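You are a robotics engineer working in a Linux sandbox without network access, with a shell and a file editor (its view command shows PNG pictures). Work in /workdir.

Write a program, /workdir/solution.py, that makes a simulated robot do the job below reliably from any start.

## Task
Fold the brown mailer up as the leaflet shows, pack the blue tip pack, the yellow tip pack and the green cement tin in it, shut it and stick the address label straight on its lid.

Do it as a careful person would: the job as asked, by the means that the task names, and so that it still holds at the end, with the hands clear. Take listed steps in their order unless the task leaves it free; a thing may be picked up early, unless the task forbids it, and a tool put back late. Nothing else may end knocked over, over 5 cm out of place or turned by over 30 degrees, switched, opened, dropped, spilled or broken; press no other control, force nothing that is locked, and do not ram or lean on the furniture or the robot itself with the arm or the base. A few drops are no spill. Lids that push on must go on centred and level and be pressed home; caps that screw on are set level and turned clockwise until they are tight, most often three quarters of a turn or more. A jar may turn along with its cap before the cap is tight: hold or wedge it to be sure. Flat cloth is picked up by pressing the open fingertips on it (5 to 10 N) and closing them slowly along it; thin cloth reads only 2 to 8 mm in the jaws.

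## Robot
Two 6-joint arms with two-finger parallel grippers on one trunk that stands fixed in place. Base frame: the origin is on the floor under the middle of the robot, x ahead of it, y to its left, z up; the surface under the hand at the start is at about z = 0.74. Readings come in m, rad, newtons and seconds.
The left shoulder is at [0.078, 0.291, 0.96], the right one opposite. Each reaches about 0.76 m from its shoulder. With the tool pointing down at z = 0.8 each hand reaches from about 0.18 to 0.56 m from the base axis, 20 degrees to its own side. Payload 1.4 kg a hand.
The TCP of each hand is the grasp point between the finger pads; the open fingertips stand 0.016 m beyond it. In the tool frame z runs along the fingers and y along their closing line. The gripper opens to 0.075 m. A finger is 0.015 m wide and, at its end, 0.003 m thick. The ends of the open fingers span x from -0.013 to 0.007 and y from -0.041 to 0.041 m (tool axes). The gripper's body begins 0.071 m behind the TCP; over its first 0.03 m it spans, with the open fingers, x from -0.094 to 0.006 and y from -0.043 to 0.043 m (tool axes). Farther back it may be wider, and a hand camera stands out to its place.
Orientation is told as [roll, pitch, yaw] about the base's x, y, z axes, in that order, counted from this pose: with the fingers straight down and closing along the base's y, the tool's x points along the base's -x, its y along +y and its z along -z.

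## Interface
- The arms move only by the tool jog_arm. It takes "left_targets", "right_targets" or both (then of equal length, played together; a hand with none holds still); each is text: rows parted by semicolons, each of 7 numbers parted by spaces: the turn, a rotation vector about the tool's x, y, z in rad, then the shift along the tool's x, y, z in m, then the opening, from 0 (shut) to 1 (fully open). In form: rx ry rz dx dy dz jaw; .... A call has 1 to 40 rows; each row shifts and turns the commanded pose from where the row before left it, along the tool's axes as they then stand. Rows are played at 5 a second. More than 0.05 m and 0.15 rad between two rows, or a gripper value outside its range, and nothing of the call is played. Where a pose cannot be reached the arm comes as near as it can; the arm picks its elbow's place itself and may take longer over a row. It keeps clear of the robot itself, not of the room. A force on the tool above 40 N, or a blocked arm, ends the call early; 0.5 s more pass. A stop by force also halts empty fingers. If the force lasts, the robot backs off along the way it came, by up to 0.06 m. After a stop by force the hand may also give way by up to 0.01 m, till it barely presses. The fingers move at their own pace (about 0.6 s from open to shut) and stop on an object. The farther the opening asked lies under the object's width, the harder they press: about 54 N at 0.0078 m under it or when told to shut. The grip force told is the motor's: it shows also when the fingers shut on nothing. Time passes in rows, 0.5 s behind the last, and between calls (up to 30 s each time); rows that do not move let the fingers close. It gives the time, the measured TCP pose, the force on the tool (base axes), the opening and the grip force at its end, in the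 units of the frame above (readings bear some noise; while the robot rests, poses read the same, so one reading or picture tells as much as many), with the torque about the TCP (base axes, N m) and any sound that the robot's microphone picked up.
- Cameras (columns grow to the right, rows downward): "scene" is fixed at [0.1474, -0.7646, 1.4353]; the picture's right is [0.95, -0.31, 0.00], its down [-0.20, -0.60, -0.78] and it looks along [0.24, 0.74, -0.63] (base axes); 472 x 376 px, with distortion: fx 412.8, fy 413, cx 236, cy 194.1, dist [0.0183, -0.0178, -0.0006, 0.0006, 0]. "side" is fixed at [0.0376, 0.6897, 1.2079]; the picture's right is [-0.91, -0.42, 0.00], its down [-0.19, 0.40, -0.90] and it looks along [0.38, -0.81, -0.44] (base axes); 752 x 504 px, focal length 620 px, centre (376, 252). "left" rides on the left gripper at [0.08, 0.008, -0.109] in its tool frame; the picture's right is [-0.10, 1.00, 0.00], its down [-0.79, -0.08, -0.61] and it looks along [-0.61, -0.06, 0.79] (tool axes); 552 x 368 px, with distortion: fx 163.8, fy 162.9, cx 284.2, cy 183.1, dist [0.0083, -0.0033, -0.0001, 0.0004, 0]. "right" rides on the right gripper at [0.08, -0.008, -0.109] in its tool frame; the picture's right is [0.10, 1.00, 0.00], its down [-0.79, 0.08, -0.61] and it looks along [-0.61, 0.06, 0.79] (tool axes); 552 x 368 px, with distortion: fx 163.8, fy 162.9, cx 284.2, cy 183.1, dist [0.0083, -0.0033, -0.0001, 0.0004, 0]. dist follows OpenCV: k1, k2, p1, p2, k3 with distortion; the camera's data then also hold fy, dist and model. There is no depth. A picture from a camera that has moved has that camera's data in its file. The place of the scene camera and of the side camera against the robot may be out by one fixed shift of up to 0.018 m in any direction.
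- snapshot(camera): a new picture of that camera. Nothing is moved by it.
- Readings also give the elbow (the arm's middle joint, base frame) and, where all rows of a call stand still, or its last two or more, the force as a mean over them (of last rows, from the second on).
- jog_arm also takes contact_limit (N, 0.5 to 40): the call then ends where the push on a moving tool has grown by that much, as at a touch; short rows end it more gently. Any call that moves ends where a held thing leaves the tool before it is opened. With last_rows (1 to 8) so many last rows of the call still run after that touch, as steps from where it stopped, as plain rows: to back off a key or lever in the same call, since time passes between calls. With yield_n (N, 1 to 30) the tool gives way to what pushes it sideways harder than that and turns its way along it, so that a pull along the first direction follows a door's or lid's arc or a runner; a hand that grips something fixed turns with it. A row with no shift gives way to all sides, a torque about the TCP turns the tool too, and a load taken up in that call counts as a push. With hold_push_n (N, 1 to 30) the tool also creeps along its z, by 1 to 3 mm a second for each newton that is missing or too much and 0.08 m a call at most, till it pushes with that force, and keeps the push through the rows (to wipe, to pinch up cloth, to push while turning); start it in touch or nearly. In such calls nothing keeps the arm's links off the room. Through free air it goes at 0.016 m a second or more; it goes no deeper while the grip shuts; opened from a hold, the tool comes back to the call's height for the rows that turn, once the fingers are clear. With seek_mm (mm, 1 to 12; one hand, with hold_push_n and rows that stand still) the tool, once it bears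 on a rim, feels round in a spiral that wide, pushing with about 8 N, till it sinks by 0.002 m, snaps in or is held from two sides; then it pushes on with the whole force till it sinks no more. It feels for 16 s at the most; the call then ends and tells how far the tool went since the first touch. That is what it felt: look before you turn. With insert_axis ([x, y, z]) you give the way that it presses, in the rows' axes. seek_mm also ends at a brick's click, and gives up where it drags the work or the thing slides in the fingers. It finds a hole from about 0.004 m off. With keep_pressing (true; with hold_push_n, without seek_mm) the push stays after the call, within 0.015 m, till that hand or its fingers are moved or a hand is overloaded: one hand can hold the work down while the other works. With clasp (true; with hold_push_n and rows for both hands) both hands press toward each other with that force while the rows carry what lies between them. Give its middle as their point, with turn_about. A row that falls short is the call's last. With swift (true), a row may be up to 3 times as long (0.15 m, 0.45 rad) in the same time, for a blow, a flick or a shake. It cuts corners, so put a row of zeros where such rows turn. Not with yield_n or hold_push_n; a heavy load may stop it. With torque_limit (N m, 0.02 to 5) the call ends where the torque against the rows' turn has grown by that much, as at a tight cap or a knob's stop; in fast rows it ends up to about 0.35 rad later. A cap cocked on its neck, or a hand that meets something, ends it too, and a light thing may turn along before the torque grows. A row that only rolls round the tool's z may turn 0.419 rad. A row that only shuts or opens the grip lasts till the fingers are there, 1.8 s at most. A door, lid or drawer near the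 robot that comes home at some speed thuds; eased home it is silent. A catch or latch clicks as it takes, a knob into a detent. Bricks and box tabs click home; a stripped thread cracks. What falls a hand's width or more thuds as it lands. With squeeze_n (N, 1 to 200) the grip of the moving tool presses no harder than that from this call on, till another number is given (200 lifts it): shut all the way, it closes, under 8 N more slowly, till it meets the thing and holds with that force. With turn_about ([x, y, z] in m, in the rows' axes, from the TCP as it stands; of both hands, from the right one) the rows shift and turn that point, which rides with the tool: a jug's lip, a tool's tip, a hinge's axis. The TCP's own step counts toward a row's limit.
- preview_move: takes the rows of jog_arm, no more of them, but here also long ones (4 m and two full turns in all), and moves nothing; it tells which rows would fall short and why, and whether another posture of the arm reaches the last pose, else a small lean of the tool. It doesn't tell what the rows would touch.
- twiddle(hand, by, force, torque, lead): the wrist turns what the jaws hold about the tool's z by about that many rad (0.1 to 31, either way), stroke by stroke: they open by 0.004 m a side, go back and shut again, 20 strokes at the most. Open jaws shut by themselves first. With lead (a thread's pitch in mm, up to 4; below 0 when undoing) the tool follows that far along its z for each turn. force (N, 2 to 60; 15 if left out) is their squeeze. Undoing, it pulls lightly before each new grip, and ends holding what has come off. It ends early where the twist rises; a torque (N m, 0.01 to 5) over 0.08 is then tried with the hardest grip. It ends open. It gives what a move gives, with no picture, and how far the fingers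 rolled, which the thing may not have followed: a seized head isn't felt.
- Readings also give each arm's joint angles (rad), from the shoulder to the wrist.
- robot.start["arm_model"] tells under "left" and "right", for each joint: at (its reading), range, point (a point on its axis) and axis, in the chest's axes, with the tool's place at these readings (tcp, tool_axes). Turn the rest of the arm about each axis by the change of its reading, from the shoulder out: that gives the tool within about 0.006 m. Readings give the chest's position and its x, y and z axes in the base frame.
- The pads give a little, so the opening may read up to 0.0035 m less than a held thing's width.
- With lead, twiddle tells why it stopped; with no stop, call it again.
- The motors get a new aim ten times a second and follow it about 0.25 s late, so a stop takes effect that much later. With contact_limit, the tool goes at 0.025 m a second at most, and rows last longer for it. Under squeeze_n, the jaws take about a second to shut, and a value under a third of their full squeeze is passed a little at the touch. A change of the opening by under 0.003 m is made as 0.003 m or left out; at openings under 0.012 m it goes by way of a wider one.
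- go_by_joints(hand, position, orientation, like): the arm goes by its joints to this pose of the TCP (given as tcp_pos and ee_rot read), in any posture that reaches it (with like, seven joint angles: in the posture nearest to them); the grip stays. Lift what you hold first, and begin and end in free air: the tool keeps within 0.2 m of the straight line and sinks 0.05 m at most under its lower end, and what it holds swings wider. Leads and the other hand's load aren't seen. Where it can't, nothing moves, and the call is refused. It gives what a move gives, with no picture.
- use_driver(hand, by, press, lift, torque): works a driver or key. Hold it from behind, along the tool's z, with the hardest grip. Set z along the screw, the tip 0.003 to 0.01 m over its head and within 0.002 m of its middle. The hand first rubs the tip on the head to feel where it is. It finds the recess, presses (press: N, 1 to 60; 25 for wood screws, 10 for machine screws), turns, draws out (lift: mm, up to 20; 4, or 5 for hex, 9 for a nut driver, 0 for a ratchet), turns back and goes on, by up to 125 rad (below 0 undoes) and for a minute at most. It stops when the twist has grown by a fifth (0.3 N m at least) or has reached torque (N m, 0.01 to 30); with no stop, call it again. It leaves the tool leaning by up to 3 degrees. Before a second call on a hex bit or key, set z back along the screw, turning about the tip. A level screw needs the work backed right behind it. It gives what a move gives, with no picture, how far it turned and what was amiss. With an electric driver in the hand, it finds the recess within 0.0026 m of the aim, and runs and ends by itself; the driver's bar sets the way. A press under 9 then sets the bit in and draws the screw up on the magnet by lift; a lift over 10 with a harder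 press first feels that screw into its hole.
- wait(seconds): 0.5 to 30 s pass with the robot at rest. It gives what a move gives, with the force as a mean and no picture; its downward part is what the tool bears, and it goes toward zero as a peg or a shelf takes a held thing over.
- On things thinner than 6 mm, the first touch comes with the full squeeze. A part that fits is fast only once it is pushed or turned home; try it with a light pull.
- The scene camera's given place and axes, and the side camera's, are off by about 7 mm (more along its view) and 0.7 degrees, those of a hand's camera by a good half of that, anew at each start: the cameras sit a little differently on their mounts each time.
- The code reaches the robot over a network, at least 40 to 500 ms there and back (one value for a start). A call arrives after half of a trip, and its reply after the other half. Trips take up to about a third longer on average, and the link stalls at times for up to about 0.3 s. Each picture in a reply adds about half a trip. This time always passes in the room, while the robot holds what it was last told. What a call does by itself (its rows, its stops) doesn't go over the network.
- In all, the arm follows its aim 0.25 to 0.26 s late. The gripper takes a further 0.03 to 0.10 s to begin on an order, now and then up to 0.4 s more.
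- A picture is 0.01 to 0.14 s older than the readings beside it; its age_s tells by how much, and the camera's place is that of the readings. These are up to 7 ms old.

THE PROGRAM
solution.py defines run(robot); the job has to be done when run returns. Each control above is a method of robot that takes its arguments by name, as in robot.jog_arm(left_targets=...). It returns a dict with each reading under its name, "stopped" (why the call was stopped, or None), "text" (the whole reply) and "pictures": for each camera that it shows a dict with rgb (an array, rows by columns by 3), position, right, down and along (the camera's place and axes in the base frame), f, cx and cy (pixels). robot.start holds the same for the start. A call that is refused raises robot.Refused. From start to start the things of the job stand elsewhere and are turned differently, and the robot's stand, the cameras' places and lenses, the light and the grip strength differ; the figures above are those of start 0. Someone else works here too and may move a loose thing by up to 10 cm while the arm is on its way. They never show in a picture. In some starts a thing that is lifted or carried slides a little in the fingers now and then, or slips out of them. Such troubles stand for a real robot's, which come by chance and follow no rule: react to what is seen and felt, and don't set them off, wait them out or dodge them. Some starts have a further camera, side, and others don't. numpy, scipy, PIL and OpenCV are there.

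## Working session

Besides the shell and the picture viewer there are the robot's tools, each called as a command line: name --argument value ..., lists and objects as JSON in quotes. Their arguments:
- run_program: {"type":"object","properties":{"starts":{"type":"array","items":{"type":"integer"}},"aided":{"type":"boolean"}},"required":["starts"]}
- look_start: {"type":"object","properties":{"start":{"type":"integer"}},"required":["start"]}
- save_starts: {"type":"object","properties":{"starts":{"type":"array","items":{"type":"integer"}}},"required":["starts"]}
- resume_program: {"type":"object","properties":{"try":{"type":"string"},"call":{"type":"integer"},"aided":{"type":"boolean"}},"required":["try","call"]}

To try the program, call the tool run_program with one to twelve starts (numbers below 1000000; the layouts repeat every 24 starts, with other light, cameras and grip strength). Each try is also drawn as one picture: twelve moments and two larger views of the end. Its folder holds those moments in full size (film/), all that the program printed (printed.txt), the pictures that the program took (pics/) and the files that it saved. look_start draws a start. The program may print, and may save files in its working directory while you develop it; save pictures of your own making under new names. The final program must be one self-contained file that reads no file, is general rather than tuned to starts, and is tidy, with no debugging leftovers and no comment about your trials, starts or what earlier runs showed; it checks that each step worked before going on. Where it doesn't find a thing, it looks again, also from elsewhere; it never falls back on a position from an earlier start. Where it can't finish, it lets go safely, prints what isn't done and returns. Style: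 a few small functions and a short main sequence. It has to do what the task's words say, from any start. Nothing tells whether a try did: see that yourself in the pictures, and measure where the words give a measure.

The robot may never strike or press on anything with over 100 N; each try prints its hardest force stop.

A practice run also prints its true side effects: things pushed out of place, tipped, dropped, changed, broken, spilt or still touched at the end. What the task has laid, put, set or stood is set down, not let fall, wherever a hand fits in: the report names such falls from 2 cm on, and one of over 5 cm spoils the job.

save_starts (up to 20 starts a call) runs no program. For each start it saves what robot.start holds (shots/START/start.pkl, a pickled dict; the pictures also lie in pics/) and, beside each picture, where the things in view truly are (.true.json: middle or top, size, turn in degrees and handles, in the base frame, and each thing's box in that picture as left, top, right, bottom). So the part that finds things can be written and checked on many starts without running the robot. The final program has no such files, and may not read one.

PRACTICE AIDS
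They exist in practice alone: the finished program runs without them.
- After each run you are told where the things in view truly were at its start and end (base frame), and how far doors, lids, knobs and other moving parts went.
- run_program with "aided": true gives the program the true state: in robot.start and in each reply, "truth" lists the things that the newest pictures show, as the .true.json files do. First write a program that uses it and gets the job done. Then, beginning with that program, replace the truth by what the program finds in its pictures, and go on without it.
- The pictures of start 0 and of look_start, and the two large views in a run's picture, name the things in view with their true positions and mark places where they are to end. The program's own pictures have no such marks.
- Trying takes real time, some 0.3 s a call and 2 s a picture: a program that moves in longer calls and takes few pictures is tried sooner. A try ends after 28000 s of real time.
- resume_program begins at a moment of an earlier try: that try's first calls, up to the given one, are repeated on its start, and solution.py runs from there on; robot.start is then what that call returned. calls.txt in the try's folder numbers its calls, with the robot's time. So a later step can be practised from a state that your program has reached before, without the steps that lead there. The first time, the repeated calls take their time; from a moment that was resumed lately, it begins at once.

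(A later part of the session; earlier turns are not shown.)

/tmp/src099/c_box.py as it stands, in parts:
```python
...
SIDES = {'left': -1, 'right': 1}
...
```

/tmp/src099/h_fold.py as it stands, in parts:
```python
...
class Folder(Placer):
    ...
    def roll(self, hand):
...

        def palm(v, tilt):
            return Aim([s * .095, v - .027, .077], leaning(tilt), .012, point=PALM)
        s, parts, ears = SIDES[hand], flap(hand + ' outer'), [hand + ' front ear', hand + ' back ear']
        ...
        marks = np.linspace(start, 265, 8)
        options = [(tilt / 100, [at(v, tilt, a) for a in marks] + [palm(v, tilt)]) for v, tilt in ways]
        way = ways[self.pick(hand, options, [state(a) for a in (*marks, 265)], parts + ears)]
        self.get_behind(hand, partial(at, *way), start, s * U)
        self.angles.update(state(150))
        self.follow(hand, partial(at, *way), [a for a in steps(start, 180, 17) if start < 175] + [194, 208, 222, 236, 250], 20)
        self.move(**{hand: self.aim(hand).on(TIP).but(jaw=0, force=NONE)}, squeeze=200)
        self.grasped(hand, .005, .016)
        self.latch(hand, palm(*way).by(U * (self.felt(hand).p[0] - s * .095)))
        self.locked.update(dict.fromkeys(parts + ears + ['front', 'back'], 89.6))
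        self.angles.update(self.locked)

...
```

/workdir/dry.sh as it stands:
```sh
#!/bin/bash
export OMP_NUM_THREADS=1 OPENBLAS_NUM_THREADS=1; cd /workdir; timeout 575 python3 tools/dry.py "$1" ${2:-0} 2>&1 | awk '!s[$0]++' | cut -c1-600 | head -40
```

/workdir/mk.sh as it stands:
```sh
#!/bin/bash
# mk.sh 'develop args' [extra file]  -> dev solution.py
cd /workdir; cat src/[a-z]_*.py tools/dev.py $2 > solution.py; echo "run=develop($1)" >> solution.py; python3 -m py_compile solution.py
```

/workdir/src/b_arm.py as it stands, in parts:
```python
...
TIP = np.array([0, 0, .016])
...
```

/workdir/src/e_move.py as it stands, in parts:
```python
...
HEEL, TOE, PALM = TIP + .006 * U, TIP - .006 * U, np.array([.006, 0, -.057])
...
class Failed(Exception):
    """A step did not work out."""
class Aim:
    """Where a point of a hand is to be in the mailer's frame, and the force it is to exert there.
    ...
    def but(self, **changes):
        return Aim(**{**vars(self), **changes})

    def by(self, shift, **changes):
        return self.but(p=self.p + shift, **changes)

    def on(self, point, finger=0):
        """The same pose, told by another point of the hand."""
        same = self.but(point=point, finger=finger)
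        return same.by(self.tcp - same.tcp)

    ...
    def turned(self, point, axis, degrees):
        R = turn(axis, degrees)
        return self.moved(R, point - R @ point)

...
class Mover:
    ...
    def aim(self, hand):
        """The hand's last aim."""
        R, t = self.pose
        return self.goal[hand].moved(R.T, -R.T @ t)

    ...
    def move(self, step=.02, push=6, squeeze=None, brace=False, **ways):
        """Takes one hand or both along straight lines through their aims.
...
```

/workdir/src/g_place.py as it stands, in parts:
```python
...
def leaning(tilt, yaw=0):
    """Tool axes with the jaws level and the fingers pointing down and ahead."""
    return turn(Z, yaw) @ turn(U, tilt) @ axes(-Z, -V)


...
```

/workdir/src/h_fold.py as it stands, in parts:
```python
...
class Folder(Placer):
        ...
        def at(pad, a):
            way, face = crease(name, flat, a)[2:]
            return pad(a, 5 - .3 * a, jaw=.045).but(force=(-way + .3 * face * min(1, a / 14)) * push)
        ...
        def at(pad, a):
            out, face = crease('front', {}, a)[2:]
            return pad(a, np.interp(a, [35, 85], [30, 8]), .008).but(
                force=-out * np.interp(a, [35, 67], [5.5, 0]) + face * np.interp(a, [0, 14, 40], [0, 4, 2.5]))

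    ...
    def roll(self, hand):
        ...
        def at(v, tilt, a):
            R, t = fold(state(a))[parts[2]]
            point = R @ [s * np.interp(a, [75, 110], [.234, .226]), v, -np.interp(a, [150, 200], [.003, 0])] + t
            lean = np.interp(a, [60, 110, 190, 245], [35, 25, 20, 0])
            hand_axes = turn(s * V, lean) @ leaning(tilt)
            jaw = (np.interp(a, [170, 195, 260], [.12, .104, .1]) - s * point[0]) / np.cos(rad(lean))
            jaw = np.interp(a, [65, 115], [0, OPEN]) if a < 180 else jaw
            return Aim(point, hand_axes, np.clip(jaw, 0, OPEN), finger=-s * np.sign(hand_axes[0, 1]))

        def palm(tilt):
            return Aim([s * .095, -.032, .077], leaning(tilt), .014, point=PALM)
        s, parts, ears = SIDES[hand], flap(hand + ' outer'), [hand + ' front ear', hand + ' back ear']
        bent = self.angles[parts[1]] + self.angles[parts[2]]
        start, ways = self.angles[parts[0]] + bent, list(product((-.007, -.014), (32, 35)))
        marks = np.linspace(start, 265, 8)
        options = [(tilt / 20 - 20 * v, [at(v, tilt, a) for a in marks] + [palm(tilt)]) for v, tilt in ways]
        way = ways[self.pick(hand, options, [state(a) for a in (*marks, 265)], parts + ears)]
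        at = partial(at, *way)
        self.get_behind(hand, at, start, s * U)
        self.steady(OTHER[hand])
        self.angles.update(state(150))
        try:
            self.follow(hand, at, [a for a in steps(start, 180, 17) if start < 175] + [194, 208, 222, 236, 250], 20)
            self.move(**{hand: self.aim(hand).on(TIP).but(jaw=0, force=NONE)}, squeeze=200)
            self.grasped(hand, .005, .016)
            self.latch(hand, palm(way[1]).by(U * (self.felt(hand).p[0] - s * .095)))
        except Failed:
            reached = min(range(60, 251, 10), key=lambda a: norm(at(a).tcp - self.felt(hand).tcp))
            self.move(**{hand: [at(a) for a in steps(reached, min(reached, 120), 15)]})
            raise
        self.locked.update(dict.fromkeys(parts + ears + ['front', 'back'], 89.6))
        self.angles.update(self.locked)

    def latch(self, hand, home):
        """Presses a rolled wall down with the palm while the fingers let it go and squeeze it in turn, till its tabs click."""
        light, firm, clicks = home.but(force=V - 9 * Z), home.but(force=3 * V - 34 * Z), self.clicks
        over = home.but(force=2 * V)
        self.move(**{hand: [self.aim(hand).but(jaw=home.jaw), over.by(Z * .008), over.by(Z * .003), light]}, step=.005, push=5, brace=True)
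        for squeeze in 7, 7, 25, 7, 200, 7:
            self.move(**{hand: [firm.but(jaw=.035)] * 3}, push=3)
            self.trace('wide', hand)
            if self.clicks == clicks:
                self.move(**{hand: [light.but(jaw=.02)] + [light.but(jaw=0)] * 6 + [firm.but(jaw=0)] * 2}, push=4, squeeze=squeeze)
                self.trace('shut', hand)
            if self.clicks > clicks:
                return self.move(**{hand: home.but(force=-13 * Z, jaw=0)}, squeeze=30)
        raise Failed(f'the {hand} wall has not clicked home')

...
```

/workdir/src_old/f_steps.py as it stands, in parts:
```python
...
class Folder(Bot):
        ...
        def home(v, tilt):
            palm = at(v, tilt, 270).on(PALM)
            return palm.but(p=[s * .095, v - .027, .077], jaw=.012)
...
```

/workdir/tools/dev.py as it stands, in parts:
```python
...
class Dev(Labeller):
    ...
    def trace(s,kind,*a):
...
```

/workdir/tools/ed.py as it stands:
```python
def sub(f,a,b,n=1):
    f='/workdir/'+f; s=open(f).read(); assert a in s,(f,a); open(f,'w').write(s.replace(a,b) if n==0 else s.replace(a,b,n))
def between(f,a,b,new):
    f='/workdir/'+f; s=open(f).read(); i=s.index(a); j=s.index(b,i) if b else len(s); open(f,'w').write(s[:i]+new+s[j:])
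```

```bash
cd /workdir
cat > /tmp/e.py <<'EOF'
from ed import *
f='src/h_fold.py'
between(f,"        light, firm, clicks = home","        raise Failed(f'the {hand} wall has not","""        light, firm, clicks = home.but(force=-9 * Z), home.but(force=V * 2 - 33 * Z), self.clicks
        prying = firm.turned(home.p, -SIDES[hand] * V, 7).but(force=firm.force)
        self.move(**{hand: [self.aim(hand).but(jaw=home.jaw), home.by(Z * .008), home.by(Z * .003), light]}, step=.005, push=5)
        for squeeze in 7, 25, 15, 25, 200:
            shut = [light] + [light.but(jaw=0)] * 6 + [firm.but(jaw=0)] * 2
            for way in shut, [prying.but(jaw=0)] + [prying.but(jaw=.017)] * 3, [firm.but(jaw=.035)] * 2:
                self.move(**{hand: way}, push=4, squeeze=squeeze)
                self.trace('press', hand)
                if self.clicks > clicks:
                    return self.move(**{hand: home.but(force=-13 * Z, jaw=0)}, squeeze=30)
""")
sub(f,"""            point = R @ [s * np.interp(a, [75, 110], [.234, .226]), v, -np""","""            point = R @ [s * np.interp(a, [75, 110], [.234, .226]), palm(v, tilt).on(TIP).p[1], -np""")
sub(f,"""        def palm(tilt):
            return Aim([s * .095, -.032, .077], leaning(tilt), .014, point=PALM)""","""        def palm(v, tilt):
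            return Aim([s * .095, v, .077], leaning(tilt), .013, point=PALM)""")
sub(f,"list(product((-.007, -.014), (32, 35)))","list(product((-.034, -.038), (33, 37)))")
sub(f,"[(tilt / 20 - 20 * v, [at(v, tilt, a) for a in marks] + [palm(tilt)]) for","[(tilt / 15 - 100 * v, [at(v, tilt, a) for a in marks] + [palm(v, tilt)]) for")
sub(f,"palm(way[1]).by(","palm(*way).by(")
EOF
PYTHONPATH=tools python3 /tmp/e.py; ./dry.sh '[7]' 13 2>&1 | tail -3;  ./mk.sh "source='112',view=336,peek=1,todo='b.keeper=\"right\"; b.close_side(\"left\"); b.stage=13; b.close_last_side()'"
```

```text
7 (22s) .445,-.010,-90 .395,-.010,-90 
```

resume_program --try "112_start31" --call 336 --aided true

```text
start 31: the program ran to its end; ended at 603 s after 68 calls; force stops 0; side effects: none; picture: runs/115_start31/film.png
truly, at the start (base frame, m): brown mailer middle [0.448, -0.046, 0.741], turned -83.0 degrees; blue tip pack middle [0.739, 0.276, 0.749], turned 151.0 degrees; brown mailer inside top [0.452, -0.046, 0.743], turned -83.0 degrees; yellow tip pack middle [0.545, 0.288, 0.749], turned -36.0 degrees; green cement tin middle [0.619, 0.181, 0.748], turned 79.0 degrees; address label middle [0.617, -0.38, 0.815], turned -65.0 degrees; brown mailer right front ear middle [0.373, -0.177, 0.741], turned to -0.0 degrees (shut 90.0, open 0.0); brown mailer front wall middle [0.356, -0.058, 0.741], turned to -0.0 degrees (shut 90.0, open 0.0); brown mailer right outer wall middle [0.466, -0.18, 0.741], turned to -0.0 degrees (shut 90.0, open 0.0); brown mailer right wall top middle [0.471, -0.22, 0.741], turned to 0.0 degrees (shut 90.0, open 0.0); brown mailer left front ear middle [0.342, 0.061, 0.741], turned to -0.0 degrees (shut 90.0, open 0.0); brown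 mailer right inner wall middle [0.476, -0.259, 0.741], turned to 0.0 degrees (shut 90.0, open 0.0); brown mailer right back ear middle [0.555, -0.154, 0.741], turned to 0.0 degrees (shut 90.0, open 0.0); brown mailer left outer wall middle [0.431, 0.087, 0.741], turned to -0.0 degrees (shut 90.0, open 0.0); brown mailer back wall middle [0.54, -0.034, 0.741], turned to -0.0 degrees (shut 90.0, open 0.0); brown mailer left wall top middle [0.425, 0.127, 0.741], turned to 0.0 degrees (shut 90.0, open 0.0)
truly, at the end (base frame, m): brown mailer middle [0.412, -0.014, 0.741], turned -89.0 degrees; blue tip pack middle [0.739, 0.276, 0.749], turned 151.0 degrees; brown mailer inside top [0.416, -0.014, 0.743], turned -89.0 degrees; yellow tip pack middle [0.545, 0.288, 0.749], turned -36.0 degrees; green cement tin middle [0.619, 0.181, 0.748], turned 79.0 degrees; address label middle [0.617, -0.38, 0.815], turned -65.0 degrees; brown mailer left wall top middle [0.41, 0.081, 0.814], turned to 91.5 degrees (shut 90.0, open 0.0); brown mailer right wall top middle [0.414, -0.109, 0.814], turned to 92.3 degrees (shut 90.0, open 0.0); brown mailer left front ear middle [0.378, 0.081, 0.777], turned to 89.5 degrees (shut 90.0, open 0.0); brown mailer right front ear middle [0.382, -0.11, 0.777], turned to 89.5 degrees (shut 90.0, open 0.0); brown mailer left outer wall middle [0.41, 0.085, 0.778], turned to 89.6 degrees (shut 90.0, open 0.0); brown mailer left inner wall middle [0.41, 0.077, 0.778], turned to 88.0 degrees (shut 90.0, open 0.0); brown mailer right inner wall middle [0.414, -0.105, 0.778], turned to 87.2 degrees (shut 90.0, open 0.0); brown mailer right outer wall middle [0.414, -0.112, 0.778], turned to 89.6 degrees (shut 90.0, open 0.0); brown mailer left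 back ear middle [0.441, 0.082, 0.776], turned to 89.5 degrees (shut 90.0, open 0.0); brown mailer right back ear middle [0.445, -0.108, 0.776], turned to 89.5 degrees (shut 90.0, open 0.0)
truly, parts that move: brown mailer right front ear turns from 90 (shut) to 0 (open) degrees: -0 at the start, -0 to 105 on the way, 89.5 at the end; brown mailer front wall turns from 90 (shut) to 0 (open) degrees: -0 at the start, -0 to 87.3 on the way, 87.3 at the end; brown mailer right outer wall turns from 90 (shut) to 0 (open) degrees: -0 at the start, -0 to 90.9 on the way, 89.6 at the end; brown mailer right wall top turns from 90 (shut) to 0 (open) degrees: 0 at the start, -1.8 to 94.9 on the way, 92.3 at the end; brown mailer left front ear turns from 90 (shut) to 0 (open) degrees: -0 at the start, -0 to 90.1 on the way, 89.5 at the end; brown mailer right inner wall turns from 90 (shut) to 0 (open) degrees: 0 at the start, 0 to 122.5 on the way, 87.2 at the end; brown mailer right back ear turns from 90 (shut) to 0 (open) degrees: 0 at the start, 0 to 117.3 on the way, 89.5 at the end; brown mailer left outer wall turns from 90 (shut) to 0 (open) degrees: -0 at the start, -0 to 90.5 on the way, 89.6 at the end
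```

```bash
cd /workdir && cut -c1-200 runs/115_start31/log.txt | sed 's/ tilt0//'
```

```text
  pair 0 0 0.70 [41 88 4 143] 0.94 [48 79 -6 233] [53]
  look 339 l q0.86 n129 [411 -12] -89.5 err[1 1] 0.2 FR88(87) lo35 rfe89(87) rbe89(87)
  steady 340 r [97 4 28] d[-1 3 0] F[1 -1 -12] w2.2 | [413 -9 742] -89 BA87 FR87 li24 lo34 rbe87 rfe87
  NOTE 352 stopped in row 2 (left hand): the held thing left the tool; the commanded pose is now the measured one
  anchor 353 left [0 0 0] 0.8
  anchor 354 right [-1 0 0] 1.5
  NOTE 357 stopped in row 2 (left hand): the held thing left the tool; the commanded pose is now the measured one
  anchor 358 left [0 0 0] 0.7
  anchor 359 right [0 0 0] 1.5
  follow 250 l [-73 13 37] d[1 2 4] F[-1 0 -2] w24.5 | [415 -11 742] -89 BA87 FR87 lbe90 lfe90 li135 lo90 lt23 rbe88 rfe88
  pinch 362 l [-91 12 36] d[-4 1 3] F[1 1 -2] w9.0 | [415 -11 742] -90 BA87 FR87 lbe90 lfe90 li126 lo90 lt53 rbe88 rfe88
  press 365 l [-95 -35 70] d[-4 -1 -7] F[1 1 -31] w9.0 | [415 -12 741] -90 BA87 FR87 lbe90 lfe90 li107 lo90 lt73 rbe87 rfe88
  NOTE 367 heard: click, click
  press 367 l [-90 -35 68] d[1 -1 -9] F[-1 1 -28] w17.3 | [415 -11 741] -90 BA87 FR87 lbe90 lfe90 li86 lo90 lt94 rbe87 rfe87
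  look 373 rs q0.72 n259 [412 -16] -89.8 err[1 1] -0.1 rfe89(82) ro35(35)
  pair 0 0 0.68 [41 89 4 141] 1.06 [39 86 -7 178] [51]
  look 375 r q0.88 n124 [416 -15] -90.2 err[4 1] -0.5 
  steady 376 l [-95 -39 72] d[-2 1 -5] F[0 -1 -10] w9.0 | [414 -12 742] -90 ri22
  NOTE 390 stopped in row 3 (right hand): the held thing left the tool; the commanded pose is now the measured one
  anchor 391 right [-2 3 0] 0.7
  anchor 392 left [-2 -1 -1] 1.5
  follow 250 r [93 7 18] d[18 -4 -16] F[7 0 -3] w26.6 | [414 -13 741] -89 rbe90 rfe90 ri122 ro90 rt58
  pinch 395 r [96 6 24] d[8 -5 -9] F[-1 -1 3] w8.3 | [413 -14 744] -90 tilt2 rbe90 rfe90 ri121 ro90 rt59
  press 398 r [97 -42 67] d[1 -8 -10] F[1 2 -28] w8.6 | [413 -12 741] -89 rbe90 rfe90 ri118 ro90 rt62
  NOTE 400 heard: click, click
  press 400 r [91 -40 66] d[-4 -6 -11] F[4 1 -25] w16.9 | [413 -12 741] -89 rbe90 rfe90 ri86 ro90 rt95
STOP 404
```

```bash
cd /workdir
./mk.sh "source='115',view=373,peek=1,steps=(13,),todo='b.roll(\"right\")'"
```

```text
(no output)
```

resume_program --try "115_start31" --call 373 --aided true

```text
start 31: the program ran to its end; ended at 594 s after 37 calls; force stops 0; side effects: parcel right side is still touched; parcel right inner is still touched; parcel left side is still touched; parcel left inner is still touched; parcel right roll is still touched; parcel left roll is still touched; picture: runs/116_start31/film.png
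truly, at the start (base frame, m): brown mailer middle [0.448, -0.046, 0.741], turned -83.0 degrees; blue tip pack middle [0.739, 0.276, 0.749], turned 151.0 degrees; brown mailer inside top [0.452, -0.046, 0.743], turned -83.0 degrees; yellow tip pack middle [0.545, 0.288, 0.749], turned -36.0 degrees; green cement tin middle [0.619, 0.181, 0.748], turned 79.0 degrees; address label middle [0.617, -0.38, 0.815], turned -65.0 degrees; brown mailer right front ear middle [0.373, -0.177, 0.741], turned to -0.0 degrees (shut 90.0, open 0.0); brown mailer front wall middle [0.356, -0.058, 0.741], turned to -0.0 degrees (shut 90.0, open 0.0); brown mailer right outer wall middle [0.466, -0.18, 0.741], turned to -0.0 degrees (shut 90.0, open 0.0); brown mailer right wall top middle [0.471, -0.22, 0.741], turned to 0.0 degrees (shut 90.0, open 0.0); brown mailer left front ear middle [0.342, 0.061, 0.741], turned to -0.0 degrees (shut 90.0, open 0.0); brown mailer right inner wall middle [0.476, -0.259, 0.741], turned to 0.0 degrees (shut 90.0, open 0.0); brown mailer right back ear middle [0.555, -0.154, 0.741], turned to 0.0 degrees (shut 90.0, open 0.0); brown mailer left outer wall middle [0.431, 0.087, 0.741], turned to -0.0 degrees (shut 90.0, open 0.0); brown mailer back wall middle [0.54, -0.034, 0.741], turned to -0.0 degrees (shut 90.0, open 0.0); brown mailer left wall top middle [0.425, 0.127, 0.741], turned to 0.0 degrees (shut 90.0, open 0.0)
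truly, at the end (base frame, m): brown mailer middle [0.412, -0.009, 0.741], turned -89.0 degrees; blue tip pack middle [0.739, 0.276, 0.749], turned 151.0 degrees; brown mailer inside top [0.416, -0.009, 0.743], turned -89.0 degrees; yellow tip pack middle [0.545, 0.288, 0.749], turned -36.0 degrees; green cement tin middle [0.619, 0.181, 0.748], turned 79.0 degrees; address label middle [0.617, -0.38, 0.815], turned -65.0 degrees; brown mailer right outer wall middle [0.414, -0.108, 0.778], turned to 89.8 degrees (shut 90.0, open 0.0); brown mailer left inner wall middle [0.411, 0.083, 0.778], turned to 87.1 degrees (shut 90.0, open 0.0); brown mailer left outer wall middle [0.411, 0.089, 0.778], turned to 90.0 degrees (shut 90.0, open 0.0); brown mailer right inner wall middle [0.414, -0.101, 0.78], turned to 99.4 degrees (shut 90.0, open 0.0); brown mailer left back ear middle [0.442, 0.086, 0.776], turned to 89.6 degrees (shut 90.0, open 0.0); brown mailer right back ear middle [0.445, -0.104, 0.776], turned to 89.5 degrees (shut 90.0, open 0.0); brown mailer right front ear middle [0.382, -0.105, 0.777], turned to 89.5 degrees (shut 90.0, open 0.0); brown mailer left front ear middle [0.379, 0.085, 0.777], turned to 89.5 degrees (shut 90.0, open 0.0); brown mailer left wall top middle [0.411, 0.086, 0.814], turned to 93.3 degrees (shut 90.0, open 0.0); brown mailer right wall top middle [0.414, -0.104, 0.815], turned to 80.9 degrees (shut 90.0, open 0.0)
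truly, parts that move: brown mailer right front ear turns from 90 (shut) to 0 (open) degrees: -0 at the start, -0 to 104.9 on the way, 89.5 at the end; brown mailer front wall turns from 90 (shut) to 0 (open) degrees: -0 at the start, -0 to 87.3 on the way, 87.3 at the end; brown mailer right outer wall turns from 90 (shut) to 0 (open) degrees: -0 at the start, -0 to 90.9 on the way, 89.8 at the end; brown mailer right wall top turns from 90 (shut) to 0 (open) degrees: 0 at the start, -2 to 80.9 on the way, 80.9 at the end; brown mailer left front ear turns from 90 (shut) to 0 (open) degrees: -0 at the start, -0 to 90.1 on the way, 89.5 at the end; brown mailer right inner wall turns from 90 (shut) to 0 (open) degrees: 0 at the start, 0 to 123.7 on the way, 99.4 at the end; brown mailer right back ear turns from 90 (shut) to 0 (open) degrees: 0 at the start, 0 to 117.7 on the way, 89.5 at the end; brown mailer left outer wall turns from 90 (shut) to 0 (open) degrees: -0 at the start, -0 to 90.5 on the way, 90 at the end
```

```bash
cd /workdir && cut -c1-200 runs/116_start31/log.txt | sed 's/ tilt0//; s/ l \[[^|]*|/ |/'
```

```text
  pair 0 0 0.69 [41 89 3 145] 1.06 [39 86 -10 178] [48]
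  look 375 r q0.88 n124 [415 -15] -90.2 err[4 1] -0.5 ro35
  steady 376 | [414 -12 742] -90 ri23
   step 76 r [167 10 117] d[2 -1 0] F[-1 1 -2] w15.8 | [414 -12 742] -90 ri26 ro48 rt3
   step 91 r [134 11 126] d[1 0 -2] F[-1 0 -1] w38.9 | [414 -12 742] -90 tilt1 ri32 ro60 rt5
   step 106 r [101 10 128] d[0 -1 -1] F[0 0 0] w60.5 | [413 -12 742] -90 tilt1 rbe88 ri36 ro73 rt7
   step 120 r [77 10 126] d[1 0 1] F[0 0 -1] w74.9 | [413 -11 743] -90 tilt1 rbe88 ri40 ro82 rt8
   step 135 r [65 10 119] d[-1 -1 1] F[0 0 -1] w74.9 | [413 -11 742] -90 tilt1 rbe89 ri45 ro86 rt9
   step 150 r [55 10 111] d[-2 -1 3] F[-1 1 -2] w74.9 | [413 -11 742] -90 tilt1 rbe89 ri51 ro89 rt11
   step 165 r [49 10 96] d[-1 -1 0] F[0 1 -3] w74.9 | [413 -11 742] -90 rbe90 rfe90 ri62 ro90 rt15
   step 180 r [49 10 80] d[2 -1 -3] F[0 0 -3] w71.3 | [413 -11 742] -90 rbe90 rfe89 ri82 ro89 rt16
   step 194 r [51 7 66] d[4 -4 -5] F[0 0 -2] w60.5 | [413 -11 742] -90 rbe90 rfe88 ri104 ro78 rt15
   step 208 r [52 9 63] d[1 -2 4] F[-2 3 -6] w54.7 | [413 -11 741] -90 rbe99 rfe89 ri112 ro82 rt7
   step 222 r [52 10 60] d[-5 0 12] F[-1 5 -11] w47.2 | [414 -10 742] -89 rbe118 rfe90 ri115 ro90 rt5
   step 236 r [55 12 57] d[-9 2 18] F[3 8 -17] w43.2 | [415 -10 741] -89 rbe115 rfe105 ri124 ro91
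   step 250 r [88 11 23] d[14 1 -10] F[8 0 -4] w27.4 | [415 -9 741] -89 rbe90 rfe90 ri122 ro90 rt57
  follow 250 r [88 11 23] d[14 1 -10] F[8 0 -4] w27.4 | [415 -9 741] -89 rbe90 rfe90 ri122 ro90 rt58
  pinch 405 r [93 8 24] d[5 -3 -9] F[0 -3 5] w8.3 | [413 -10 742] -89 rbe90 rfe90 ri121 ro90 rt59
  NOTE 408 heard: click, click
  press 408 r [94 -42 66] d[1 -8 -11] F[1 2 -28] w9.4 | [412 -9 741] -89 rbe90 rfe90 ri100 ro90 rt81
STOP 410
```

```bash
cd /workdir && wc -l src/*.py && cat mk.sh
```

```text
    51 src/a_math.py
   138 src/b_arm.py
   102 src/c_box.py
   243 src/d_see.py
   311 src/e_move.py
   196 src/e_watch.py
   219 src/f_hand.py
   195 src/g_place.py
   316 src/h_fold.py
    94 src/i_pack.py
   118 src/j_shut.py
   124 src/k_label.py
    41 src/z_main.py
  2148 total
#!/bin/bash
# mk.sh 'develop args' [extra file]  -> dev solution.py
cd /workdir; cat src/[a-z]_*.py tools/dev.py $2 > solution.py; echo "run=develop($1)" >> solution.py; python3 -m py_compile solution.py
```

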